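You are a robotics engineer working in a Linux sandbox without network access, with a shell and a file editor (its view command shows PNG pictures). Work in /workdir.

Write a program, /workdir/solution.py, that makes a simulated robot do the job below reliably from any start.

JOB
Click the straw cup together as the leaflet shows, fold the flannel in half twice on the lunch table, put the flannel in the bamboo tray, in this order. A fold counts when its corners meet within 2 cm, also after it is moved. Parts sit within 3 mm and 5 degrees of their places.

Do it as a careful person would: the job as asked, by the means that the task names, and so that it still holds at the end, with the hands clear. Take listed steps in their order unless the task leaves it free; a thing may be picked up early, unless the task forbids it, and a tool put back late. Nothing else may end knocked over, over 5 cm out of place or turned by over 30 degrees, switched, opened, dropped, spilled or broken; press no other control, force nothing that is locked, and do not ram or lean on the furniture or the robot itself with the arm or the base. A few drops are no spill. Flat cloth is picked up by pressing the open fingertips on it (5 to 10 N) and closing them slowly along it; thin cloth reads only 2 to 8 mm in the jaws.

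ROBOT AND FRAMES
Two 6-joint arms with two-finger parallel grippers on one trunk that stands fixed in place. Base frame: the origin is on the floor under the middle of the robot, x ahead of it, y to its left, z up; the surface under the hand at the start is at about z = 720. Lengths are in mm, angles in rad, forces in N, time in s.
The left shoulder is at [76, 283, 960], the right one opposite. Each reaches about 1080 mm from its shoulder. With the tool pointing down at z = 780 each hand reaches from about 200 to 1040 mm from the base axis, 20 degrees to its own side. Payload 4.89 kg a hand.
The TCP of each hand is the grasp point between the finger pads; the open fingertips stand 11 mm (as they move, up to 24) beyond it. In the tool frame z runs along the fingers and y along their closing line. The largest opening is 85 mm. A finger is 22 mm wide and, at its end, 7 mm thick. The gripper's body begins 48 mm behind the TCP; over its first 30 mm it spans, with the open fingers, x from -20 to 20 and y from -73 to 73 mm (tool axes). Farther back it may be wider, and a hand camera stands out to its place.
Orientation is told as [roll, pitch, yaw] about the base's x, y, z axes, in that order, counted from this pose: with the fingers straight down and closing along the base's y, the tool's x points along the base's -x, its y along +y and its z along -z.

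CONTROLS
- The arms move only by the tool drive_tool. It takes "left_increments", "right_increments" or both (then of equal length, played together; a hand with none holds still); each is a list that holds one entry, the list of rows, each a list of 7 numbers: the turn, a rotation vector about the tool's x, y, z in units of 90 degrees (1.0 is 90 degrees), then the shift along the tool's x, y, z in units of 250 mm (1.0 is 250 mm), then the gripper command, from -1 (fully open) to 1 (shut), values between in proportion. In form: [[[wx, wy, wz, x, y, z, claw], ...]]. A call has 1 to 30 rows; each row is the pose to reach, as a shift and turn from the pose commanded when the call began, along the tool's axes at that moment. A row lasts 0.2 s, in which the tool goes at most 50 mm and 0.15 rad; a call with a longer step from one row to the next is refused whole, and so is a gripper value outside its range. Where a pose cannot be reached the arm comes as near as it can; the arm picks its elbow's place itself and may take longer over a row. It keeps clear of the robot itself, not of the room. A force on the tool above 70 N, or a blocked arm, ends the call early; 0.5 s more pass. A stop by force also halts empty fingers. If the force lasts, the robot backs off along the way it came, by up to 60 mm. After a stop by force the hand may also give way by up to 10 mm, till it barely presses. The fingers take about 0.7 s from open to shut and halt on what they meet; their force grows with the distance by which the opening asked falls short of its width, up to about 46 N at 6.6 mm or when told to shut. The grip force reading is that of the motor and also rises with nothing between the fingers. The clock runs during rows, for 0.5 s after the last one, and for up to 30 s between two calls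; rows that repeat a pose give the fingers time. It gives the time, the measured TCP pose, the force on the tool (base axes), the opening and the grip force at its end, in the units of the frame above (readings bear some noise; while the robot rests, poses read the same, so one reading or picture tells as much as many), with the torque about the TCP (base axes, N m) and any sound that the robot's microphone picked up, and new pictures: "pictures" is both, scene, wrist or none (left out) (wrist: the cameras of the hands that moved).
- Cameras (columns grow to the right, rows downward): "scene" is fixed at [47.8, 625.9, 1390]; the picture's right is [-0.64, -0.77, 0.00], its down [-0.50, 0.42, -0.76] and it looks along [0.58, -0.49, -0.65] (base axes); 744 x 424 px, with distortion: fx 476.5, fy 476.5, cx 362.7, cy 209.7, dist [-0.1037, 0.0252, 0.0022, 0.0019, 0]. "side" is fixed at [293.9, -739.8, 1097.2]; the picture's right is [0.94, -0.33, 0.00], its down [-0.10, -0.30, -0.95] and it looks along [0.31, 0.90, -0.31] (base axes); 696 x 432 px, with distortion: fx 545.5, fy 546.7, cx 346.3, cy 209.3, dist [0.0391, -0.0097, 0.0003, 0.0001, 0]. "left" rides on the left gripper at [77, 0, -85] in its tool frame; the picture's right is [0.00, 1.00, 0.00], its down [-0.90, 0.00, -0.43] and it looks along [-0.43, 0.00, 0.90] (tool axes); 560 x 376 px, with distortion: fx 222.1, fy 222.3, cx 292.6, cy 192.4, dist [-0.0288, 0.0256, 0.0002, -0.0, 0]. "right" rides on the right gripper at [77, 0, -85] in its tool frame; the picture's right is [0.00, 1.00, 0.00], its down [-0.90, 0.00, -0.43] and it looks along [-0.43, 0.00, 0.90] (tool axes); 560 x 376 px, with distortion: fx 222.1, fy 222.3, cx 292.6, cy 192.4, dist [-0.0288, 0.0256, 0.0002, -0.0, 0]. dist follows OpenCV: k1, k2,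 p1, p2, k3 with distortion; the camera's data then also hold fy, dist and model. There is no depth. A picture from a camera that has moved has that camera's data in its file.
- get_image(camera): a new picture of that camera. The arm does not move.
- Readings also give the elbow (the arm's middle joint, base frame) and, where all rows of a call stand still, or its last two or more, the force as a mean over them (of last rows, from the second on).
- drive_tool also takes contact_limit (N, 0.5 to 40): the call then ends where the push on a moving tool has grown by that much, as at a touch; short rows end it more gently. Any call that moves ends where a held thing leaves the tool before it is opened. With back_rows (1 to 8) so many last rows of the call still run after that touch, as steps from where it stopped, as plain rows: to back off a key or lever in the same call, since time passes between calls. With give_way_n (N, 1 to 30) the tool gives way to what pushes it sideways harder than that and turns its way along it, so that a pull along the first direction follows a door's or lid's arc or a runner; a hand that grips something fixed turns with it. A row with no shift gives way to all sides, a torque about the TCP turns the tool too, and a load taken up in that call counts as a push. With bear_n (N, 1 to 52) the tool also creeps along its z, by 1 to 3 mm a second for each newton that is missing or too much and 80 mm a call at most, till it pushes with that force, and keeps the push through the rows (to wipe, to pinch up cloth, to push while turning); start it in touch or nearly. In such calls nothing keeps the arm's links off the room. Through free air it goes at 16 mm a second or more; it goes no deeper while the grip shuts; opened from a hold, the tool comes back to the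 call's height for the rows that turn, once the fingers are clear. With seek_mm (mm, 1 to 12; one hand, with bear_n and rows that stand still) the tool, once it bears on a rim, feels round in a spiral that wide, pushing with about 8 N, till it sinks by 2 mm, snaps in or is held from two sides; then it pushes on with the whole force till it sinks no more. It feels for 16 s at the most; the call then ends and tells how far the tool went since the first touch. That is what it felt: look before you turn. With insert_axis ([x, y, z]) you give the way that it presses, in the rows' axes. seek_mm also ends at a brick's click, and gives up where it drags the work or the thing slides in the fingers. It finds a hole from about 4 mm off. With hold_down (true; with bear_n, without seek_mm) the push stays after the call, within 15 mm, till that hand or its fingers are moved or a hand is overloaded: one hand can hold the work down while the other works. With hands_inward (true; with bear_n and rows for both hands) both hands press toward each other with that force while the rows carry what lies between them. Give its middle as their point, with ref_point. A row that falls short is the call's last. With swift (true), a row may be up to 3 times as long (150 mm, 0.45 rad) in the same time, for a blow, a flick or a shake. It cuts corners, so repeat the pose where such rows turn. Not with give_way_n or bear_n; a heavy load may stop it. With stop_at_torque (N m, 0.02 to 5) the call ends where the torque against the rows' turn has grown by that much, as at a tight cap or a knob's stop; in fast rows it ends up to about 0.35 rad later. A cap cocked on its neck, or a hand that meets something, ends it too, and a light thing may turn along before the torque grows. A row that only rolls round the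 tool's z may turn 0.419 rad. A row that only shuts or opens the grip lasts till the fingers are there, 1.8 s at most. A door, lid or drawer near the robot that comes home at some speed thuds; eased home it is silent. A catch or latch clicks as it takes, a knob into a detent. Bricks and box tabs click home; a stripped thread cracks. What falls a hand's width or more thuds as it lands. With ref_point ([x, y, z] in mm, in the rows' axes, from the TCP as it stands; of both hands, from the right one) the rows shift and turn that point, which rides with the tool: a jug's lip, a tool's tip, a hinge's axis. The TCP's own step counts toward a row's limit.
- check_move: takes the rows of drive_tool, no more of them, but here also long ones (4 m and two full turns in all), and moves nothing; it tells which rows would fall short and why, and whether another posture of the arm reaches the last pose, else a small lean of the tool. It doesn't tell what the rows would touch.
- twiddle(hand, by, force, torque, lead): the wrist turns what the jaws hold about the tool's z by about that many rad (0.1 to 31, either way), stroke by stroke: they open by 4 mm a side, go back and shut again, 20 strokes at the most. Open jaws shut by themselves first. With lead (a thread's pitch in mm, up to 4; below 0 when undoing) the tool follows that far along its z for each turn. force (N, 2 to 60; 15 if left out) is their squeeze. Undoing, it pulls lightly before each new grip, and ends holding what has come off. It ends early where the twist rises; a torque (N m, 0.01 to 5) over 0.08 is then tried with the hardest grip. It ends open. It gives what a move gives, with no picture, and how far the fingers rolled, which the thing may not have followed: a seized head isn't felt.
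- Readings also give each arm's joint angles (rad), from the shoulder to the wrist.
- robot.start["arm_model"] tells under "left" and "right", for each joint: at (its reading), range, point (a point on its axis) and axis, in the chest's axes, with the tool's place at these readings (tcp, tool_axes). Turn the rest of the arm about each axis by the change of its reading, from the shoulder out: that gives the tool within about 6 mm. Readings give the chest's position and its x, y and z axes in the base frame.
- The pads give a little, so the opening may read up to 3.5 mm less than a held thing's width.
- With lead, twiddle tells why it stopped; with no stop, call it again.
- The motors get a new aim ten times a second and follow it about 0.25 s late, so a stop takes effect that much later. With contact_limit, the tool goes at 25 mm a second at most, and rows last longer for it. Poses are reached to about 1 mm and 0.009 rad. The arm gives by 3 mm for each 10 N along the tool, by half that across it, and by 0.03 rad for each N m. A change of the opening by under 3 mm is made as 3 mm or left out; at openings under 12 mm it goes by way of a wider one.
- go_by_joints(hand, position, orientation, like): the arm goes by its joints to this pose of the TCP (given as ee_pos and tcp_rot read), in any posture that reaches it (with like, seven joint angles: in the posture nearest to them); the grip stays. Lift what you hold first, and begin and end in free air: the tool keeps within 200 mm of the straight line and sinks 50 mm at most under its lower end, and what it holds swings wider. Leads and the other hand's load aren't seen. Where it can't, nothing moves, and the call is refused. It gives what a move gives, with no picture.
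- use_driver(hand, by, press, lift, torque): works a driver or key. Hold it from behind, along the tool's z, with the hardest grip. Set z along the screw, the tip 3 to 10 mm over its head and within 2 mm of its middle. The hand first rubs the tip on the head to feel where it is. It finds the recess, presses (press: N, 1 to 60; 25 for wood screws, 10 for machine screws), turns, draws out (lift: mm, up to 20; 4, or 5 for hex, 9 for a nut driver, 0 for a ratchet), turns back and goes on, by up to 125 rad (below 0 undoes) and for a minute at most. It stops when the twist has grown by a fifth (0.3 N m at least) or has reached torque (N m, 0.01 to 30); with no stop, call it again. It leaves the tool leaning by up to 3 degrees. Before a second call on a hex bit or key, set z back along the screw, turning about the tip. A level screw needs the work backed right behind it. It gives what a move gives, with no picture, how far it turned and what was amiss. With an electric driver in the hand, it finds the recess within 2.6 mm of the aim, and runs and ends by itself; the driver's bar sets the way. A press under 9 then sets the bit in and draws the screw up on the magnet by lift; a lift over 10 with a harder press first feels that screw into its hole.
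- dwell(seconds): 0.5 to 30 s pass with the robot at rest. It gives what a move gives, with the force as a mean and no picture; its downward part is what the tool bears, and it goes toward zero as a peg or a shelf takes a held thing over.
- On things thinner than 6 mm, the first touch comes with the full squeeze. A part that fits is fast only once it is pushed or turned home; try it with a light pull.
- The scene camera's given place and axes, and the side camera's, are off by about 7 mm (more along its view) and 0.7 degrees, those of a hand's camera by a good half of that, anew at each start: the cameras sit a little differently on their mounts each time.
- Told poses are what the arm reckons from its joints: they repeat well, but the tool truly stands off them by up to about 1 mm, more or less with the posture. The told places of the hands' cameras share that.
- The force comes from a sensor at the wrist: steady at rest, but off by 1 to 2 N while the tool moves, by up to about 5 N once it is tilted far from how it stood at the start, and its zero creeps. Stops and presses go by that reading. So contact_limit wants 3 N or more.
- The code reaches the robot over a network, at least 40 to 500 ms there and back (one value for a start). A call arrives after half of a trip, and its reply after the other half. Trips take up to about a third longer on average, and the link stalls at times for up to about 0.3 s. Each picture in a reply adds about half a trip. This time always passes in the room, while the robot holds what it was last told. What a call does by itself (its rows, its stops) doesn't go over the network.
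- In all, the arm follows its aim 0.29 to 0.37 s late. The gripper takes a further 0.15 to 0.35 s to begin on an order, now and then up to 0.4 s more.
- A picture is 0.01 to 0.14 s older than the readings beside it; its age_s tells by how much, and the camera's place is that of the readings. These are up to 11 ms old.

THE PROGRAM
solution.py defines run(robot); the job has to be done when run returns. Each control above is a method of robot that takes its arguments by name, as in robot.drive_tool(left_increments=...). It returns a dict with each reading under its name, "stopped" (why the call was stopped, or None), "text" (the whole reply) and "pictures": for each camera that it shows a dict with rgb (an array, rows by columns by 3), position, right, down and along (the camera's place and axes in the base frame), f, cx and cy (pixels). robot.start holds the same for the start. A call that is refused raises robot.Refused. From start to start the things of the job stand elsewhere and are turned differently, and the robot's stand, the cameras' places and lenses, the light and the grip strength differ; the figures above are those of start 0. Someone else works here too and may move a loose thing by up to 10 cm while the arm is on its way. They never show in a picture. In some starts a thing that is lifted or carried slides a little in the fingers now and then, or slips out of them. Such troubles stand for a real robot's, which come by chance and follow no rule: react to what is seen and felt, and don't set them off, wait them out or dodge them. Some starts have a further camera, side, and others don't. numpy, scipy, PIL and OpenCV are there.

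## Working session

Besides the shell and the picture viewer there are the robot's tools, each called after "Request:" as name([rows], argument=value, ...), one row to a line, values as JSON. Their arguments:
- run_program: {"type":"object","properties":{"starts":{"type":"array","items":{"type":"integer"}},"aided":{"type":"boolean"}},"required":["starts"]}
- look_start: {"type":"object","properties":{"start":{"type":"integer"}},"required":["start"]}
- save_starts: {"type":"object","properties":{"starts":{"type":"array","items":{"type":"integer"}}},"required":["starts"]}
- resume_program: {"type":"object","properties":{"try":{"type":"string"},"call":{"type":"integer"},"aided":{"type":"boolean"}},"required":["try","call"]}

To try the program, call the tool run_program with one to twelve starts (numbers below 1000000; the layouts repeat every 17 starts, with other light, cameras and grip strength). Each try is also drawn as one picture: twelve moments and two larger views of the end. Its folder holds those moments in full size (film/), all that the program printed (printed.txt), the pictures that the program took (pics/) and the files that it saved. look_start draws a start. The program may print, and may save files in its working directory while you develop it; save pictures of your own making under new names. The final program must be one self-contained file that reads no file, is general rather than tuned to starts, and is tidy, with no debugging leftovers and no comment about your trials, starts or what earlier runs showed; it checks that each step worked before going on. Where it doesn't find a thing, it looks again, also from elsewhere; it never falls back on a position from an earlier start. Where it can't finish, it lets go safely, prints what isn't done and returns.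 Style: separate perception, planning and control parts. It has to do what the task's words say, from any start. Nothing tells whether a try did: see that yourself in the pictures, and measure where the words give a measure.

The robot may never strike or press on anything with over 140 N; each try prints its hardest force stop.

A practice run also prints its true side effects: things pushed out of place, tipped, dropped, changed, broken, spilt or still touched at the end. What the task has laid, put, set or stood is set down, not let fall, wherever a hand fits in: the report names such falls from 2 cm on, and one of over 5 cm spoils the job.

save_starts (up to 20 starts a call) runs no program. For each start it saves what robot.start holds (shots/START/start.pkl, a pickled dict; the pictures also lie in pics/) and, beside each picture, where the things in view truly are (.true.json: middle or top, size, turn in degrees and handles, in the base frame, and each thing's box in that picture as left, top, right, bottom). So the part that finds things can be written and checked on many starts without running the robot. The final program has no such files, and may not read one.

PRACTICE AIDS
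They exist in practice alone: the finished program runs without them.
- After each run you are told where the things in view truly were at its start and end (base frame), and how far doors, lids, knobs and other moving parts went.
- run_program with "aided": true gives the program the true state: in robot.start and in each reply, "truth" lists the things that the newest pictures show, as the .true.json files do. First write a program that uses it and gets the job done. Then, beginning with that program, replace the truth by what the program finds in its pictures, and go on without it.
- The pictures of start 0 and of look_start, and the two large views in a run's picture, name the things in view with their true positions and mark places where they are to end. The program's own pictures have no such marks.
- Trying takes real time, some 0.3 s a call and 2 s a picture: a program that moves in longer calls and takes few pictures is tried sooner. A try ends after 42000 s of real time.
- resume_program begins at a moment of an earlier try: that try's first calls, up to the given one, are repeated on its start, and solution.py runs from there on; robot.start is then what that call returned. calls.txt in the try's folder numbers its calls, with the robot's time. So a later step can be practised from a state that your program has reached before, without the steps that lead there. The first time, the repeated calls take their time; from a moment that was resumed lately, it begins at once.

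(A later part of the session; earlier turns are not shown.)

```bash
cd /workdir; ls; wc -l src/*.py; ls runs | tail -15; cat tmp/build.py; cat tmp/var.py; cat tmp/peek.py
```

```text
pics
runs
shots
solution.py
src
src_018
src_021
src_023
src_025
src_028
src_029
src_030
src_032
src_033
start0
tmp
  232 src/a_head.py
   98 src/b_view.py
  288 src/c_parts.py
  163 src/d_table.py
  226 src/e_plan.py
  171 src/f_clothplan.py
  218 src/g_control.py
  379 src/h_cup.py
  213 src/i_flannel.py
   23 src/j_run.py
 2011 total
034_start252
034_start253
034_start254
035_start255
035_start256
035_start257
035_start258
035_start260
035_start261
035_start266
035_start267
035_start268
035_start269
035_start270
035_start271
import glob,sys
src=''.join(open(f).read() for f in sorted(glob.glob('/workdir/src/[a-y]_*.py')))
for extra in sys.argv[1:]: src+=open(f'/workdir/tmp/{extra}.py').read()
open('/workdir/solution.py','w').write(src); compile(src,'solution.py','exec'); print(len(src.split('\n')),'lines')

_CAP = 480
_ORDER = [0, 1, 2, 3, 5, 6, 11, 12, 13, 14, 15, 16]
def _variant(k):
    i = _ORDER.index(k) if k in _ORDER else 0
    V = dict(RELEASE_LIFT=(9, 3, 22)[i % 3], SECOND_HOLD=(50, 62)[i // 3 % 2])
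    globals().update(V); log('VAR', k, tuple(V.values()))

def _fn():
    import sys
    fn = []; f = sys._getframe()
    while f: fn.append(f.f_code.co_name); f = f.f_back
    return set(fn)
_play5 = Rig._play
def _play6(s, poses, lenient, **o):
    fn = _fn()
    on = fn & {'carry_to_tray', 'turn_over'} and not {'look_down', 'feel_heights', 'park', 'fold_again', '_pat'} & fn and 'pictures' not in o
    if on: o['pictures'] = 'wrist'
    r = _play5(s, poses, lenient, **o)
    if on and any('flannel' in t['name'] for t in s.readings.get('truth', [])): _cloth('peek')
    return r
Rig._play = _play6
_rfc = Rig._rows_for_a_call
def _rfc2(arm, rows):
    fn = _fn(); n = _rfc(arm, rows)
    return min(n, 7) if 'fold_once' in fn and 'turn_over' in fn and 'pinch' not in fn else n
Rig._rows_for_a_call = staticmethod(_rfc2)
_END = []
_dtt = drag_to_tray
def drag_to_tray(scoop, z, c, tray):
    r = _dtt(scoop, z, c, tray); f = heading(scoop.outward)
    _END.append((at(tray.centre, 0) + turn(Z, r[2] - f) @ (at(scoop.spot, 0) - c), scoop.turned(wrap(r[2] - f)))); return r
def _pat(arm, end, p):
    def look(): arm.go(Way(at(end + 35 * p.outward, 85)), pictures='wrist'); _cloth('peek')
    arm.go(Way(at(end + 35 * p.outward, 85), pointing_down(p.yaw), 0), hold=3); look()
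    for depth in (35, 60, 5):
        arm.go(Way(at(end + depth * p.outward, 70))); arm.touch(at(end + depth * p.outward, 30), 8, step=4); z = arm.tcp[2]; arm.shift(25 * Z); look()
    arm.go(Way(at(end, 70)), Way(at(end, z + 4)), Way(at(end + 70 * p.outward, z + 4)), Way(at(end + 70 * p.outward, 70)), step=12); look()
    arm.go(Way(opening=WIDE_OPEN))
_ft = FlannelJob.find_tray
def _ft2(s):
    if _END: _pat(s.left, *_END.pop())
    return _ft(s)
FlannelJob.find_tray = _ft2
```

```bash
cd /workdir; cat src/i_flannel.py
```

```text
# ---------------------------------------------------------------------------
# The job: the flannel
# ---------------------------------------------------------------------------

class FlannelJob:
    """Both hands spread the flannel and fold it once; the left one folds it again and takes it to the tray."""

    def __init__(self, rig, scene):
        self.rig, self.scene, self.left, self.right = rig, scene, rig.left, rig.right
        self.sides = {rig.left: 1, rig.right: -1}
        self.patch = None           # the flannel as last seen
        self.laid = False           # once it has been, its near hem is the one that hung free
        self.facing = 135.0         # heading from its middle to where its four corners meet once it is folded

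    def spot(self, ahead, aside=0.0, z=0.0):
        """A place counted from the table's edge and the middle of the free strip."""
        return np.array([self.scene.edge + ahead, self.scene.cloth_line + aside, z])

    def park(self, arm):
        side = self.sides[arm]
        place = self.spot(200, 308, 250) if arm is self.left else self.spot(170, -452, 260)
        if side * (arm.aim.place[1] - place[1]) < -30 or arm.aim.place[2] < TRAVEL_LEVEL:
            arm.go(*arm.over_to(Way(place, pointing_down(0), WIDE_OPEN)))

    def look_down(self, arm, place, height):
        self.park(self.right if arm is self.left else self.left)
        return arm.look(*arm.over_to(camera_on(place, height, arm.base), 150))

    def observe(self, arm, near, level=3.0, height=420.0):
        """Find the whole flannel, from above; level is how high its outline lies."""
        for shift in (0, 0, 0, 200 * Y, -400 * Y):
            patch = find_flannel(self.look_down(arm, near + shift, height), self.scene.edge, level)
            if patch and patch.whole:
                self.patch = patch
                return patch
            near, height = patch.centre if patch else near + shift, min(height + 35, 470)
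        raise Trouble('the flannel is not to be seen as a whole')

    def feel_heights(self, arm, pinch):
        """Touch down with one fingertip after the other; gives the heights of the inner and the outer one."""
        def touch(inner, outer):
            start = replace(pinch, lean=30).pose(inner, outer, pinch.opening)
            arm.go(start._replace(opening=pinch.opening), step=10)
            if not arm.touch(start.place - 35 * Z, 3.5, step=3):
                raise Trouble('the fingers met nothing where the flannel should be')
            return np.array([inner, outer]) + arm.tcp[2] - start.place[2]

        inner, _ = touch(pinch.thickness + 14, 22)
        _, outer = touch(inner + 14, min(inner - pinch.thickness, 5) + 6)
        return inner, outer

    def find_footing(self, arm, pinch, steps):
        """Feel the heights; where the outer finger lands on the board or on the cloth, step off it."""
        inner, outer = self.feel_heights(arm, pinch)
        for _ in range(steps):
            if outer > 2.5:
                arm.shift(15 * Z)
                if self.scene.inset(pinch.spot + (pinch.opening + 7) * pinch.outward)[0] > -15:
                    pinch.opening -= 6
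                else:
                    pinch.spot = pinch.spot + 7 * pinch.outward
                inner, outer = self.feel_heights(arm, pinch)
        if outer > (2.5 if steps else BOARD_THICKNESS + 3):
            raise Trouble('the outer finger does not get down to the table')
        return inner, outer

    def pinch(self, pinches, force=10.0, steps=2):
        """Set the open fingers on the cloth and close them along it; gives the height of the cloth's top."""
        drive = self.rig.drive
        drive({arm: arm.over_to(p.pose(p.thickness + 30, 38, p.opening)._replace(opening=p.opening), 130)
               for arm, p in pinches.items()})
        heights = {arm: self.find_footing(arm, p, steps) for arm, p in pinches.items()}
        drive({arm: pinches[arm].closing(inner - GIVE * force - .7, outer - GIVE * force)
               for arm, (inner, outer) in heights.items()}, hold=1, lenient=True)
        drive({arm: [Way(arm.aim.place + 15 * Z)] for arm in pinches}, step=10)
        self.check_hold(*pinches)
        return max(inner for inner, _ in heights.values())

    @staticmethod
    def check_hold(*arms):
        if min(arm.gap for arm in arms) < .6:
            raise Trouble('the flannel is not between the fingers')

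    def slide(self, arm, start, goal, spin=0.0):
        """Push the cloth over the table under the open fingertips."""
        arm.go(*arm.over_to(Way(at(start, 75), pointing_down(70), WIDE_OPEN)))
        if not arm.touch(at(start, 8), 4):
            raise Trouble('the fingers met nothing where the flannel should be')
        z = arm.tcp[2] - 1.5
        arm.go(Way(at(start, z)), Way(at(goal, z), pointing_down(70 + spin)), Way(at(goal, z + 4)), step=20)
        arm.shift(50 * Z)

    def corners_to_lift(self):
        """Two neighbouring corners, the right one first, after bringing them within reach of both hands."""
        tray = self.find_tray() if self.laid else None
        self.observe(self.left, self.patch.centre if self.patch else self.spot(250, 128))
        goal = self.spot(180, -27)
        for remaining in (3, 2, 1, 0):
            pairs = self.patch.corner_pairs(-X if self.laid else X)
            if not pairs:
                raise Trouble('the flannel shows no two corners')
            right, left = sorted(pairs[0], key=lambda tip: tip.place[1])
            askew = heading(left.place - right.place) - 90
            crowding = max(0, FINGER_ROOM - beyond_rim(left.place, tray)) if tray else 0
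            if not remaining or abs(askew) < 50 and distance(self.patch.centre, goal) < 90 and not crowding:
                return right, left
            if abs(askew) < 50 and crowding:
                self.slide(self.left, self.patch.centre, self.patch.centre - (crowding + 12) * Y)
            else:
                self.slide(self.left, self.patch.centre, goal, np.clip(-askew, -45, 45))
            self.observe(self.left, goal + 25 * X, height=380)

    def lay_out(self):
        """Lift the flannel by two corners, let it hang out and draw it flat onto the table."""
        drive = self.rig.drive
        tips = self.corners_to_lift()
        self.park(self.left)
        for arm in (self.right, self.left):
            self.pinch({arm: corner_pinch(tips, self.patch.centre, self.sides[arm], arm.base)}, 9, steps=0)
        drive({arm: [Way(at(arm.aim.place, 160), pointing_down(arm.yaw)),
                     Way(self.spot(155, side * 95, 350), pointing_down(-70 * side))]
               for arm, side in self.sides.items()}, step=35)
        drive({arm: [Way(self.spot(155, side * 165, 350))] for arm, side in self.sides.items()},
              step=3, contact_limit=3)
        self.check_hold(*self.sides)
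        drive({arm: laying_ways(self.scene, arm.tcp[1] - 3 * side, side) for arm, side in self.sides.items()}, step=28)
        drive({arm: smoothing_ways(arm.aim, side) for arm, side in self.sides.items()}, step=20)
        self.laid = True

    def lies_neatly(self, folds):
        """Look whether the flannel lies as it should after so many folds."""
        ahead, aside, level, height = ((245, -12, 3, 420), (115, 110, 5, 330), (125, 105, 12, 300))[folds]
        return self.observe(self.right, self.spot(ahead, aside), level, height).is_neat(folds)

    def keep_to_the_strip(self):
        """Draw a flat flannel that has come to lie near the board or the tray back to the middle."""
        astray = self.scene.cloth_line - self.patch.centre[1]
        if abs(astray) > ASTRAY:
            start = self.patch.centre + np.sign(astray) * .4 * CLOTH_SIDE * Y
            self.slide(self.right, start, start + astray * Y)
            if not self.lies_neatly(0):
                raise Trouble('the flannel does not lie flat')

    def turn_over(self, folds):
        """Carry out the hands' parts in a fold."""
        self.pinch({arm: fold.pinch for arm, fold in folds.items()}, 11)
        self.rig.drive({arm: fold.over() for arm, fold in folds.items()}, step=20)
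        self.check_hold(*folds)
        self.rig.drive({arm: fold.out() for arm, fold in folds.items()}, step=20)

    def fold_once(self):
        """Carry the far hem over onto the near one."""
        self.keep_to_the_strip()
        self.turn_over({arm: first_fold(self.patch.corners(), side) for arm, side in self.sides.items()})

    def fold_again(self):
        """Carry the strip's right end over onto its left end."""
        self.park(self.right)
        self.turn_over({self.left: second_fold(self.patch)})

    def fold(self):
        """Lay out, fold and fold again; a look after each step tells whether to go on, repeat it or begin anew."""
        steps, done = (self.lay_out, self.fold_once, self.fold_again), 0
        for _ in range(9):
            with suppress(Trouble):
                persist(self.rig, steps[done], 1)
            done = next((count for count in (done + 1, done) if count and self.lies_neatly(count - 1)), 0)
            if done == len(steps):
                return
        raise Trouble('it does not come to lie neatly')

    def find_tray(self):
        near = self.spot(235, 338, TRAY_RIM)
        for shift, height in ((0, 400), (-60 * X, 440), (80 * Y + 60 * X, 440)):
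            view = self.look_down(self.left, near + shift, height)
            tray = find_rectangle([view], (TRAY_SIDE,) * 2, near, 180)
            if tray:
                return tray
        raise Trouble('the tray is nowhere to be seen')

    def scoop_up(self):
        """Get all four layers of the packet's open corner between the fingers; gives the scoop and its level."""
        arm = self.left
        for remaining in (2, 1, 0):
            self.park(self.right)
            scoop = corner_scoop(self.patch, self.facing)
            level = self.pinch({arm: scoop}, SCOOP_FORCE) - 1.5
            arm.go(scoop.leaning(at(scoop.spot, level + 25), CARRYING_LEAN, 16), step=10, hold=1)
            if arm.gap > FOUR_LAYERS or not remaining:
                return scoop, level
            arm.go(*scoop.letting_go(at(scoop.spot, level + 4)), step=20)
            self.observe(self.right, self.patch.centre, 12, 300)

    def carry_to_tray(self):
        """Draw the packet by its open corner, so that the layers cannot shift there, into the tray."""
        arm = self.left
        tray = self.find_tray()
        scoop, level = self.scoop_up()
        drag, out, facing = drag_to_tray(scoop, level, self.patch.centre, tray)
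        arm.go(*drag, step=22)
        self.check_hold(arm)
        arm.go(*out, step=20)
        self.facing = facing
        tray_now = self.find_tray()
        if beyond_rim(self.observe(arm, tray.centre, 12, 300).border, tray_now) > 15:
            raise Trouble('the flannel does not come to lie in the tray')

    def put_in_tray(self):
        persist(self.rig, self.carry_to_tray, 3, lambda: self.observe(self.left, self.patch.centre, 12, 300))
        if not self.patch.is_neat(2):
            raise Trouble('the flannel has come apart on the way')
```

```bash
cd /workdir; cat src/f_clothplan.py src/j_run.py
```

```text
# ---------------------------------------------------------------------------
# Planning: the flannel
# ---------------------------------------------------------------------------

def fingertips_at(place, axes, gap, side=None):
    """The pose that puts the middle of the fingertips, or the pad of the finger on one side, at a place."""
    if side is not None:
        place = place - axes[:, 1] * np.sign(axes[:, 1] @ side) * gap / 2
    return Way(place - axes[:, 2] * finger_reach(gap), axes)


@dataclass
class Pinch:
    """Open fingers for the cloth: the inner one pins it at a spot, the outer one turns its edge up."""
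    spot: np.ndarray
    outward: np.ndarray
    yaw: float
    opening: float
    thickness: float    # by how much the inner finger is likely to stand higher
    lean: float = 30.0  # the most that the wrist leans

    def turned(self, angle):
        return replace(self, outward=turn(Z, angle) @ self.outward, yaw=self.yaw + angle)

    def leaning(self, place, lean, gap):
        """The hand with the inner fingertip at a place and the wrist leaned outward."""
        return fingertips_at(place, leaned(pointing_down(self.yaw), self.outward, lean), gap, -self.outward)

    def pose(self, inner, outer, gap):
        """The hand with its fingertips at these heights, as far as a moderate lean allows."""
        lean = np.degrees(np.arcsin(np.clip((inner - outer) / (gap + 7), -1, 1))).clip(-self.lean, self.lean)
        return self.leaning(at(self.spot, inner), lean, gap)

    def closing(self, inner, outer):
        """Rows that shut the fingers with their tips kept at these heights.

        They go slowly, so that the inner one stays on its spot however much they lag behind the arm.
        """
        steps = int(self.opening / 3.2)
        asked = np.repeat(np.linspace(self.opening, 0, steps + 1), 2)
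        actual = self.opening * (1 - (np.arange(len(asked)) - 1.5) / (2 * steps))
        return [self.pose(inner, outer, gap)._replace(opening=order)
                for order, gap in zip(asked, actual.clip(min(self.thickness, 11), self.opening))]

    def opening_up(self, place, lean, gap, opening):
        """Rows that open the fingers with the inner one kept at a place."""
        asked = list(np.linspace(gap + 4, opening, 5)) + [opening] * 2
        return [self.leaning(place + .05 * i * Z, lean, actual)._replace(opening=order)
                for i, (order, actual) in enumerate(zip(asked, [gap] + asked))]

    def letting_go(self, place):
        """The ways that leave the cloth at a place."""
        return (self.opening_up(place, CARRYING_LEAN, 12, 70)
                + [self.leaning(place + 50 * Z, CARRYING_LEAN, 70)])


def corner_pinch(tips, centre, side, base):
    """Along the diagonal of the right (side -1) or left (1) one of two corners.

    Of the two ways to hold the hand, it takes the one that leaves the corner untwisted when the cloth is laid.
    """
    tip = tips[side > 0]
    inward = unit(tip.inward + unit(centre - tip.place))
    hem_is_far = np.cross(tips[1].place - tips[0].place, centre - tips[0].place)[2] > 0
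    yaw = heading(inward) + 90 * side * (1 if hem_is_far else -1)
    if abs(wrap(yaw - heading(tip.place - base))) > 155:
        yaw += 180
    return Pinch(tip.place + CORNER_FLAP * inward, -inward, yaw, CORNER_FLAP + 22, thickness=5)


def laying_ways(scene, y, side):
    """One hand's way to lower the hanging cloth past the table's edge and draw it flat onto the top.

    side is 1 for the left hand and -1 for the right one.
    """
    course = ((-20, 330, 90, 0), (-20, 210, 90, 0), (75, 180, 80, 0), (195, 100, 65, 0),
              (280, 65, 50, 0), (340, 58, 45, 0), (328, 34, 45, 8))
    return [Way(np.array([scene.edge + ahead, y - side * slack, z]), pointing_down(-side * yaw))
            for ahead, z, yaw, slack in course]


def smoothing_ways(held, side):
    """From the end of the laying: the fingers open, and the inner one strokes the corner out flat."""
    outward = towards(45 * side)
    return ([Way(held.place + (8 + i) * outward, None, 24) for i in range(3)]
            + [Way(held.place + away * outward + up * Z) for away, up in ((20, -2.5), (55, -2.5), (60, 90))])


class Fold:
    """One hand's part in a fold that brings a place on the cloth's edge to a goal.

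    The fingers take a flap there, at a slant to the fold's direction. At the goal the rear finger pins the
    cloth while the front one lets the flap drop; then the rear one brushes over it.
    """

    def __init__(self, start, goal, flap, slant, thickness, wanted_yaw, arch):
        outward, self.onward = towards(heading(start - goal) + slant), towards(heading(goal - start) - slant)
        self.pinch = Pinch(start - flap * outward, outward, nearest_yaw(outward, wanted_yaw), flap + 12, thickness, 7)
        self.end = at(goal - flap * self.onward, 3 + 1.5 * thickness)
        self.flap, self.spin, self.arch = flap, -2 * slant, arch

    def over(self):
        """The arch to just above the goal."""
        pinch, ways = self.pinch, []
        for t, offset in zip(np.linspace(0, 1, 9)[1:], self.arch):
            place = at(pinch.spot + (self.end - pinch.spot) * (1 - np.cos(np.pi * t)) / 2, self.end[2]) + offset
            lean = (1 - t) * pinch.lean - t * PINNING_LEAN
            ways.append(pinch.turned(self.spin * t).leaning(place, lean, pinch.thickness))
        return ways

    def out(self):
        """Pin, open slowly, brush and rise."""
        gap, wide = self.pinch.thickness, self.flap + 12
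        hand, pin = replace(self.pinch.turned(self.spin), outward=self.onward), self.end - gap * self.onward
        asked = np.r_[0, 0, 0, np.arange(gap + 3.5, wide, 3.5), wide, wide]
        lift = np.r_[6, 2, np.zeros(len(asked) - 2)]
        rows = [hand.leaning(pin + z * Z, PINNING_LEAN, max(actual, gap))._replace(opening=order)
                for order, actual, z in zip(asked, np.r_[0, asked], lift)]
        return rows + [hand.leaning(pin + away * self.flap * self.onward + up * Z, PINNING_LEAN, wide)
                       for away, up in ((0, 11 + 1.2 * gap), (.9, 13 + 1.2 * gap), (.9, 90))]


def aimed(corners, place, aim):
    """A place shifted by an aim: toward the robot and to the left, along the cloth's sides."""
    leftward = unit(corners[0] - corners[1])
    return place + aim[0] * np.cross(Z, leftward) + aim[1] * leftward


def first_fold(corners, side):
    """For the left (side 1) or the right (-1) hand: the far hem goes onto the near one."""
    near, far = (corners[0], corners[3]) if side > 0 else (corners[1], corners[2])
    arch = np.outer(FIRST_ARCH, Z) - side * np.outer(BOW[side], Y)
    return Fold(far, aimed(corners, near, FIRST_FOLD_AIM[side]), FIRST_FLAP, side * 45, 4, -70 * side, arch)


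def second_fold(strip):
    """The strip's right end goes onto its left end."""
    corners = [strip.outermost(towards(strip.heading + side * 135), 6) for side in (1, -1)]
    left, right = (aimed(corners, corner, (-SECOND_HOLD, 0)) for corner in corners)
    return Fold(right, aimed(corners, left, SECOND_FOLD_AIM), SECOND_FLAP, 0, 8, 0, np.outer(SECOND_ARCH, Z))


def corner_scoop(patch, facing):
    """The scoop along the packet's diagonal at the corner where the flannel's four corners meet."""
    outward = towards(facing + wrap(patch.heading + 45 - facing, 90))
    spot = patch.outermost(outward, 16) - SCOOP_DEPTH * outward
    return Pinch(spot, outward, nearest_yaw(outward, 0), WIDE_OPEN, thickness=18)


def beyond_rim(points, tray):
    """How far the outermost of these points lies outside the tray."""
    return np.abs((points - tray.centre) @ turn(Z, tray.heading))[..., :2].max() - TRAY_SIDE / 2


def drag_to_tray(scoop, z, packet_centre, tray):
    """The way that draws the packet, corner first, into the tray; the way out; the corner's heading then."""
    start, facing = at(scoop.spot, 0), heading(scoop.outward)
    course = heading(tray.centre - packet_centre)
    arrival = course + wrap(tray.heading + 45 - course, 90)
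    end = at(tray.centre, 0) + turn(Z, arrival - facing) @ (start - packet_centre)
    lead = distance(start, end) / 2.5
    knots = np.array([start, start + lead * towards((course + facing) / 2), end - lead * towards(arrival), end])
    drag = []
    for t in np.linspace(0, 1, 13)[1:]:
        place = np.array([(1 - t) ** 3, 3 * (1 - t) ** 2 * t, 3 * (1 - t) * t ** 2, t ** 3]) @ knots
        lift = min(CARRYING_HEIGHT, 25 + 1.5 * distance(place, start), RELEASE_LIFT + distance(place, end))
        turned = scoop.turned(wrap(arrival - facing) * min(1, 1.25 * t))
        drag.append(turned.leaning(at(place, z + lift), CARRYING_LEAN, 16))
    return drag, turned.letting_go(at(end, z + RELEASE_LIFT)), arrival


# ---------------------------------------------------------------------------
# The whole job
# ---------------------------------------------------------------------------

def run(robot):
    rig, scene = Rig(robot), Scene()
    lookout = Lookout(rig, scene)
    cup, flannel = CupJob(rig, scene, lookout), FlannelJob(rig, scene)
    steps = (('find the things', lookout.survey, 2, True),
             ('clear the holder out of the way', cup.clear_the_strip, 1, True),
             ('click the cup together', cup.assemble, 1, False),
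             ('fold the flannel twice', flannel.fold, 1, True),
             ('put the flannel in the tray', flannel.put_in_tray, 1, True))
    rig.left.go(*rig.left.over_to(Way(np.array([560.0, 330, 335]), pointing_down(0), WIDE_OPEN)), lenient=True)
    for index, (name, step, tries, needed_later) in enumerate(steps):
        try:
            persist(rig, step, tries)
        except Trouble as trouble:
            print(f'Not done: {name} ({trouble}).')
            if needed_later:
                for later in steps[index + 1:]:
                    print(f'Not done: {later[0]}.')
                return
```

```bash
cd /workdir; cat src/a_head.py; cat src/d_table.py
```

```text
"""Assemble the straw cup, fold the flannel twice and put it in the bamboo tray.

Lengths are in mm and angles in degrees. x and y are those of the robot's base;
z is the height above the table top.
"""
import re
from collections import namedtuple
from contextlib import suppress
from dataclasses import dataclass, replace
from functools import partial
from itertools import combinations, product

import cv2
import numpy as np
from scipy.ndimage import map_coordinates
from scipy.optimize import least_squares
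from scipy.spatial.transform import Rotation

# ---------------------------------------------------------------------------
# What is known of the robot and the things
# ---------------------------------------------------------------------------

TABLE_HEIGHT = 720.0
WIDE_OPEN = 85.0
CAMERA_PLACE = np.array([77.0, 0.0, -85.0])     # in the tool frame
SHOULDER_LEVEL, WRIST_LENGTH, WRIST_REACH = 240.0, 242.0, 897.0
GIVE = .3                                       # mm for each N along the tool
TRAVEL_LEVEL = 215.0

BOARD_SIDES, BOARD_THICKNESS = (165.0, 230.0), 8.0
HANDLE_MIDDLE, HANDLE_TOP = 55.0, 72.0
STAND_TOP = 45.0
CLICK_FORCE, SEATING_FORCE, SIDEWAYS_FORCE = 52.0, 22.0, 14.0

TRAY_SIDE, TRAY_RIM = 204.0, 18.0
CLOTH_SIDE = 292.0
FOUR_LAYERS = 9.8                               # the least that they read in the jaws
CORNER_FLAP, FIRST_FLAP, SECOND_FLAP, SCOOP_DEPTH = 52.0, 40.0, 53.0, 81.0  # cloth taken between the fingers
# Where a fold sets its corner down, toward the robot and to the left of the corner below. The right one of the
# first fold stays short, because the second fold takes that layer round the inner, shorter way.
FIRST_FOLD_AIM = {1: (1.0, 6.0), -1: (5.0, 21.0)}
SECOND_FOLD_AIM = (-1.0, 12.0)
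# A fold's arch in eight steps: the heights above its end, and how far each hand of the first one bows inward.
FIRST_ARCH = (37, 55, 65, 60, 42, 24, 15, 12)
SECOND_ARCH = (39, 55, 66, 69, 64, 51, 33, 12)
BOW = {1: (2, 4, 7, 9, 10, 7, 3, 0), -1: (7, 18, 31, 43, 45, 34, 13, 0)}
SECOND_HOLD = 50.0                              # how far from the near hem the second fold takes hold
SCOOP_FORCE = 10.0
RELEASE_LIFT = 9.0
PINNING_LEAN, CARRYING_LEAN = -12.0, -10.0
FINGER_ROOM = 42.0                              # that a pinch needs between a corner and the tray
ASTRAY = 23.0                                   # how far off the middle of the free strip the flat cloth may lie
CARRYING_HEIGHT = 120.0                         # at which the hanging packet clears the tray's rim

X, Y, Z = np.eye(3)


@dataclass(frozen=True)
class Kind:
    """A round part of the cup."""
    name: str
    section: tuple      # closed outline (radius, height), outer wall first
    creases: tuple      # corners of the section that show as edges from above
    colours: tuple      # ranges: least and most hue, least and most saturation
    seat: float         # height of its foot in the finished cup
    entry: float        # height of its foot where it starts to engage
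    grip_at: float      # height of the fingertips above its foot
    grip_width: float
    opening: float      # jaws before the grip
    hidden: float = 0   # height below which something else usually covers it
    clicks: bool = False
    contrast: tuple = None      # for a pale part: the mix of red, green and blue in which it stands out
    coloured: float = 0         # height below which its upright wall takes on the table's colour

    @property
    def height(self):
        return max(h for _, h in self.section)

    @property
    def radius(self):
        return max(r for r, _ in self.section)


HOLDER = Kind('holder', ((0, 0), (34, 0), (34, 46), (30.5, 46), (30.5, 8), (0, 8)), (2, 3),
              ((150, 186, .2, 1),), seat=0, entry=0, grip_at=44, grip_width=6, opening=44, hidden=14)
LINER = Kind('liner', ((0, 0), (30, 0), (30, 90), (27.5, 90), (27.5, 3), (0, 3)), (2, 3),
             ((0, 360, 0, .27),), seat=8, entry=46, grip_at=66, grip_width=60, opening=82, hidden=56,
             contrast=(0, 0, 1), coloured=89)
BAND = Kind('band', ((30.5, 0), (33.5, 0), (33.5, 14), (30.5, 14)), (),
            ((250, 320, .16, 1),), seat=46, entry=98, grip_at=3, grip_width=67, opening=85)
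LID = Kind('lid', ((4.5, 0), (33, 0), (33, 14), (11, 14), (11, 28), (4.5, 28)), (5,),
           ((45, 66, .45, 1), (41, 66, .6, 1), (38, 66, .78, 1)),
           seat=89, entry=98, grip_at=15.5, grip_width=22, opening=48, clicks=True)
STRAW = Kind('straw', ((0, 0), (4, 0), (4, 100), (8, 100), (8, 114), (4, 114), (4, 124), (0, 124)), (),
             ((186, 225, .2, 1),), seat=17, entry=117, grip_at=101, grip_width=16, opening=38, hidden=42,
             contrast=(-1, 0, 1), coloured=100)
MOUTHPIECE = Kind('mouthpiece', ((0, 0), (7.4, 0), (7.4, 16), (4.5, 30), (0, 30)), (),
                  ((322, 368, .2, 1),), seat=131, entry=141, grip_at=2.5, grip_width=15, opening=38, clicks=True)
COVER = Kind('cover', ((0, 0), (14.5, 0), (14.5, 65), (12, 68), (0, 68)), (),
             ((68, 125, .25, 1),), seat=101, entry=117, grip_at=40, grip_width=29, opening=52, clicks=True)
PARTS = (LINER, BAND, LID, STRAW, MOUTHPIECE, COVER)    # in the leaflet's order


class Trouble(Exception):
    """A step cannot be finished."""


# ---------------------------------------------------------------------------
# Geometry
# ---------------------------------------------------------------------------

def unit(v):
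    v = np.asarray(v, float)
    return v / np.maximum(np.linalg.norm(v, axis=-1, keepdims=True), 1e-9)


def distance(a, b):
    """Distance as seen from above."""
    return float(np.hypot(a[0] - b[0], a[1] - b[1]))


def at(point, z):
    return np.array([point[0], point[1], z], float)


def heading(v):
    return float(np.degrees(np.arctan2(v[1], v[0])))


def towards(angle):
    return np.array([np.cos(np.radians(angle)), np.sin(np.radians(angle)), 0.0])


def wrap(angle, period=360):
    return (angle + period / 2) % period - period / 2


def turn(axis, angle):
    return Rotation.from_rotvec(unit(axis) * np.radians(angle)).as_matrix()


def angle_between(a, b):
    return float(np.degrees(np.arccos(np.clip(unit(a) @ unit(b), -1, 1))))


def frame_on(axis):
    """Axes (as columns) whose third is the given one."""
    first = unit(np.cross(Y if abs(axis[1]) < .9 else X, axis))
    return np.column_stack([first, np.cross(axis, first), axis])


def pointing_down(yaw):
    """Tool axes with the fingers down; the camera is on the side of -towards(yaw)."""
    return turn(Z, yaw) @ np.diag([-1.0, 1.0, -1.0])


def leaned(axes, side, angle):
    """The tool axes with the wrist leaned toward a side."""
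    return turn(np.cross(Z, side), angle) @ axes


def finger_reach(gap):
    """How far the fingertips stand beyond the TCP at this opening."""
    return 24 - 57.15 * (1 - np.sqrt(1 - (gap / 114.3 - .103) ** 2))


def hand_boxes(gap):
    """Boxes (low corner, high corner) in the tool frame that cover camera, body, knuckles and fingers."""
    half, tip = gap / 2, finger_reach(gap)
    boxes = [((35, -28, -125), (105, 28, -72)),
             ((-40, -64, -170), (40, 64, -78)),
             ((-20, -half - 31, -78), (20, half + 31, -48))]
    for low, high, width, start, end in ((0, 9, 11, tip - 22, tip), (0, 15, 12, tip - 40, tip - 22),
                                         (0, 31, 20, -48, tip - 40)):
        boxes += [((-width, half + low, start), (width, half + high, end)),
                  ((-width, -half - high, start), (width, -half - low, end))]
    return np.array(boxes, float)


def box_corners(boxes):
    return boxes[:, :1] + np.array(list(product((0, 1), repeat=3))) * (boxes[:, 1:] - boxes[:, :1])


@dataclass(frozen=True)
class Body:
    """A part at a place: the middle of its foot and the direction of its axis."""
    kind: Kind
    foot: np.ndarray
    axis: np.ndarray

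    def point(self, height):
        return self.foot + self.axis * height

    @property
    def middle(self):
        return self.point(self.kind.height / 2)

    @property
    def tilt(self):
        return angle_between(self.axis, Z)

    @property
    def lying(self):
        return self.tilt > 40

    @property
    def lowest_seen(self):
        """Its height from which on nothing is likely to cover it."""
        return 0 if self.lying else self.kind.hidden

    def surface(self, spacing=5.0, lowest=0.0):
        """Points spread over its walls."""
        rings, section = [], np.array(self.kind.section, float)
        for a, b in zip(section, np.roll(section, -1, 0)):
            count = int(np.ceil(np.linalg.norm(b - a) / spacing))
            for r, h in a + np.outer((np.arange(count) + .5) / count, b - a):
                if h >= lowest:
                    t = np.linspace(0, 2 * np.pi, max(6, int(2 * np.pi * r / spacing)), endpoint=False)
                    rings.append(np.column_stack([r * np.cos(t), r * np.sin(t), np.full(len(t), h)]))
        return self.foot + np.vstack(rings) @ frame_on(self.axis).T

    def coloured_surface(self, spacing, lowest):
        return self.surface(spacing, lowest if self.lying else max(lowest, self.kind.coloured))

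    def carried(self, origin, axes):
        """The body, given in a frame, in the coordinates that the frame is given in."""
        return Body(self.kind, origin + axes @ self.foot, axes @ self.axis)

    def seen_from(self, origin, axes):
        return Body(self.kind, (self.foot - origin) @ axes, self.axis @ axes)


# ---------------------------------------------------------------------------
# Perception: table, board, tray and flannel
# ---------------------------------------------------------------------------

Rectangle = namedtuple('Rectangle', 'centre heading corners')
Tip = namedtuple('Tip', 'place inward fault')


def seen_from_above(view, image, centre, size, step, angle=0):
    """The image laid out on the level of centre (rows along angle), where it is valid, and the places."""
    rows, columns = (np.arange(-s / 2, s / 2 + step / 2, step) for s in size)
    places = centre + rows[:, None, None] * towards(angle) + columns[None, :, None] * towards(angle + 90)
    pixels = view.project(places).astype(np.float32)
    laid_out = cv2.remap(image.astype(np.float32), pixels, None, cv2.INTER_LINEAR)
    valid = cv2.remap(view.clear.astype(np.float32), pixels, None, cv2.INTER_LINEAR) > .99
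    return laid_out, valid, places


def find_table_edge(view):
    """x of the table's near edge, where the dark floor meets the light top; or None."""
    light, valid, places = seen_from_above(view, view.value, at((400, view.eye[1]), 0), (500, 700), 1)
    rows = np.flatnonzero(valid.mean(1) > .5)
    if len(rows) < 120:
        return None
    profile = np.array([np.percentile(light[r][valid[r]], 65) for r in rows])
    rise = np.convolve(profile, np.r_[np.ones(50), np.full(6, 9), np.full(6, -9), -np.ones(50)] / 104, 'valid')
    return float(places[rows[np.argmax(rise) + 56], 0, 0]) if rise.max() > .15 else None


def find_rectangle(views, sides, near, spread):
    """The rectangle with these sides whose edges show best within spread of a place; or None."""
    step, best, best_score = 2.5, None, .42
    half = np.round(np.array(sides) / 2 / step).astype(int)
    size = [2 * spread + 1.2 * max(sides)] * 2
    for angle in np.arange(0, 90 if sides[0] == sides[1] else 180, 2.5):
        strength, seen = np.zeros(2, object), 0
        for view in views:
            tone, valid, places = seen_from_above(view, np.log(view.rgb.mean(2) + .05), near, size, step, angle)
            valid = cv2.erode(valid.astype(np.float32), np.ones((5, 5)))
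            slopes = [np.abs(cv2.Sobel(tone, cv2.CV_32F, k, 1 - k)) / 8 for k in (0, 1)]
            for k in (0, 1):
                strength[k] = strength[k] + np.clip((slopes[k] - slopes[1 - k]) / .05, 0, 1) * valid
            seen = seen + valid
        scores = []
        for k in (0, 1):
            box = (int(1.7 * half[1 - k]) | 1, 3)[::1 - 2 * k]
            line = cv2.blur(strength[k], box) / np.maximum(cv2.blur(seen, box), .35)
            scores += [np.roll(line, s * half[k], k) for s in (1, -1)]
        score = np.sqrt(np.clip(scores, 0, 1)).mean(0) ** 2 * (np.linalg.norm(places - near, axis=-1) < spread)
        if score.max() > best_score:
            centre = places.reshape(-1, 3)[np.argmax(score)]
            corners = [centre + a * sides[0] / 2 * towards(angle) + b * sides[1] / 2 * towards(angle + 90)
                       for a, b in ((1, 1), (-1, 1), (-1, -1), (1, -1))]
            best, best_score = Rectangle(centre, float(angle), np.array(corners)), score.max()
    return best


class Patch:
    """The flannel's outline as seen from above."""

    def __init__(self, border, whole):
        self.border, self.whole = border, whole
        flat = border[:, :2].astype(np.float32)
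        moments = cv2.moments(flat)
        self.area = moments['m00']
        self.centre = np.array([moments['m10'] / self.area, moments['m01'] / self.area, 0])
        _, self.extents, angle = cv2.minAreaRect(flat)
        self.heading = wrap(angle, 90)

    def corners(self):
        """Near left, near right, far right and far left corner, from lines through its four sides."""
        tips = [self.border[np.argmax(self.border @ towards(self.heading + a))] for a in (135, -135, -45, 45)]
        lines = []
        for a, b in zip(tips, np.roll(tips, -1, 0)):
            length, way = distance(a, b), unit(b - a)
            along, off = (self.border - a) @ way, (self.border - a) @ np.cross(Z, way)
            on_side = (along > .08 * length) & (along < .92 * length) & (np.abs(off) < 35)
            if on_side.sum() < 10:
                return np.array(tips)
            dx, dy, x, y = cv2.fitLine(self.border[on_side, :2].astype(np.float32), cv2.DIST_L1, 0, .01, .01).ravel()
            lines.append((dy, -dx, dx * y - dy * x))
        crossings = np.cross(np.roll(lines, 1, 0), lines)
        return crossings / (crossings[:, 2:] + 1e-12) * [1, 1, 0]

    def outermost(self, outward, depth):
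        """The tip of the outline in a direction; sideways it is the middle of all within a depth of that."""
        reach = self.border @ outward
        middle = self.border[reach > reach.max() - depth].mean(0)
        return middle + (reach.max() - middle @ outward) * outward

    def sides(self):
        """Lengths of the near, right, far and left side."""
        corners = self.corners()
        return np.linalg.norm(np.roll(corners, -1, 0) - corners, axis=1)

    def raggedness(self):
        """How far the outline strays from its four straight sides."""
        corners = self.corners()
        polygon = corners[:, :2].astype(np.float32)
        strays = [abs(cv2.pointPolygonTest(polygon, (float(x), float(y)), True)) for x, y, _ in self.border[::4]]
        return max(max(strays), max(np.linalg.norm(self.border - c, axis=1).min() for c in corners))

    def is_neat(self, folds):
        """Tells whether it is the outline of the whole cloth, folded in half so many times."""
        share, sides = self.area / CLOTH_SIDE ** 2, self.sides()
        if folds == 0:
            return share > .92 and np.abs(sides - CLOTH_SIDE).max() < 25 and self.raggedness() < 22
        if folds == 1:
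            return share < .6 and np.abs(sides - CLOTH_SIDE * np.array([1, .48, 1, .48])).max() < 36
        return .2 < share < .34 and max(self.extents) < .66 * CLOTH_SIDE

    def tips(self, arm_length=40):
        """Pointed places of the outline; a true corner has little fault: straight arms, nearly square."""
        count = len(self.border)
        k = int(arm_length * count / np.linalg.norm(np.diff(self.border, axis=0), axis=1).sum())
        before, after = (unit(np.roll(self.border, shift, 0) - self.border) for shift in (k, -k))
        inward = unit(before + after)
        opening = np.degrees(np.arccos((before * after).sum(1).clip(-1, 1)))
        polygon, found = self.border[:, :2].astype(np.float32), []
        for i in np.argsort(opening)[:(opening < 135).sum()]:
            probe = self.border[i] + 8 * inward[i]
            if (cv2.pointPolygonTest(polygon, (float(probe[0]), float(probe[1])), False) > 0
                    and all(distance(self.border[i], t.place) > 45 for t in found)):
                bend = sum(np.std((self.border[(i + sign * np.arange(k)) % count] - self.border[i])
                                  @ np.cross(Z, way[i])) for sign, way in ((-1, before), (1, after)))
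                found.append(Tip(self.border[i], inward[i], 8 * bend + max(0, abs(opening[i] - 82) - 15)))
        return found

    def hem_length(self, a, b):
        """The shorter way round the outline's hull between two places."""
        hull = cv2.convexHull(self.border[:, :2].astype(np.float32))[:, 0]
        walked = np.r_[0, np.cumsum(np.linalg.norm(np.roll(hull, -1, 0) - hull, axis=1))]
        start, end = (walked[np.argmin(np.linalg.norm(hull - p[:2], axis=1))] for p in (a, b))
        return abs(wrap(end - start, walked[-1]))

    def corner_pairs(self, side):
        """Pairs of tips, those first that may be the two ends of one hem and lie toward a side."""
        def doubt(pair):
            surplus = self.hem_length(pair[0].place, pair[1].place) - CLOTH_SIDE
            return max(2 * surplus, -.25 * surplus) + sum(t.fault - .1 * t.place @ side for t in pair)

        return sorted((pair for pair in combinations(self.tips(), 2)
                       if distance(pair[0].place, pair[1].place) > 90), key=doubt)


def find_flannel(view, table_edge, level=3.0):
    """The largest patch in the flannel's colour on the table; or None."""
    smooth = cv2.GaussianBlur(view.rgb, (0, 0), .7)
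    yellow = (1 - smooth[..., 2] / np.maximum(smooth[..., 1], .02)) * ((view.hue > 15) & (view.hue < 68))
    laid_out, valid, places = seen_from_above(view, yellow * (view.value > .25),
                                              at((table_edge + 225, view.eye[1]), level), (490, 1100), 1)
    core = cv2.erode(((laid_out > .44) & valid).astype(np.uint8), np.ones((15, 15))) > 0
    if core.sum() < 2500:
        return None
    threshold = (np.median(laid_out[core]) + np.median(laid_out[valid & (laid_out < .4) & (laid_out > .05)])) / 2
    mask = cv2.morphologyEx(((laid_out > threshold) & valid).astype(np.uint8), cv2.MORPH_OPEN,
                            cv2.getStructuringElement(cv2.MORPH_ELLIPSE, (7, 7)))
    borders = cv2.findContours(mask, cv2.RETR_EXTERNAL, cv2.CHAIN_APPROX_NONE)[0]
    columns, rows = max(borders, key=cv2.contourArea)[:, 0].T
    at_limit = cv2.erode(valid.astype(np.uint8), np.ones((7, 7)))[rows, columns] == 0
    return Patch(places[rows, columns] * [1, 1, 0], whole=at_limit.sum() < 10)
```

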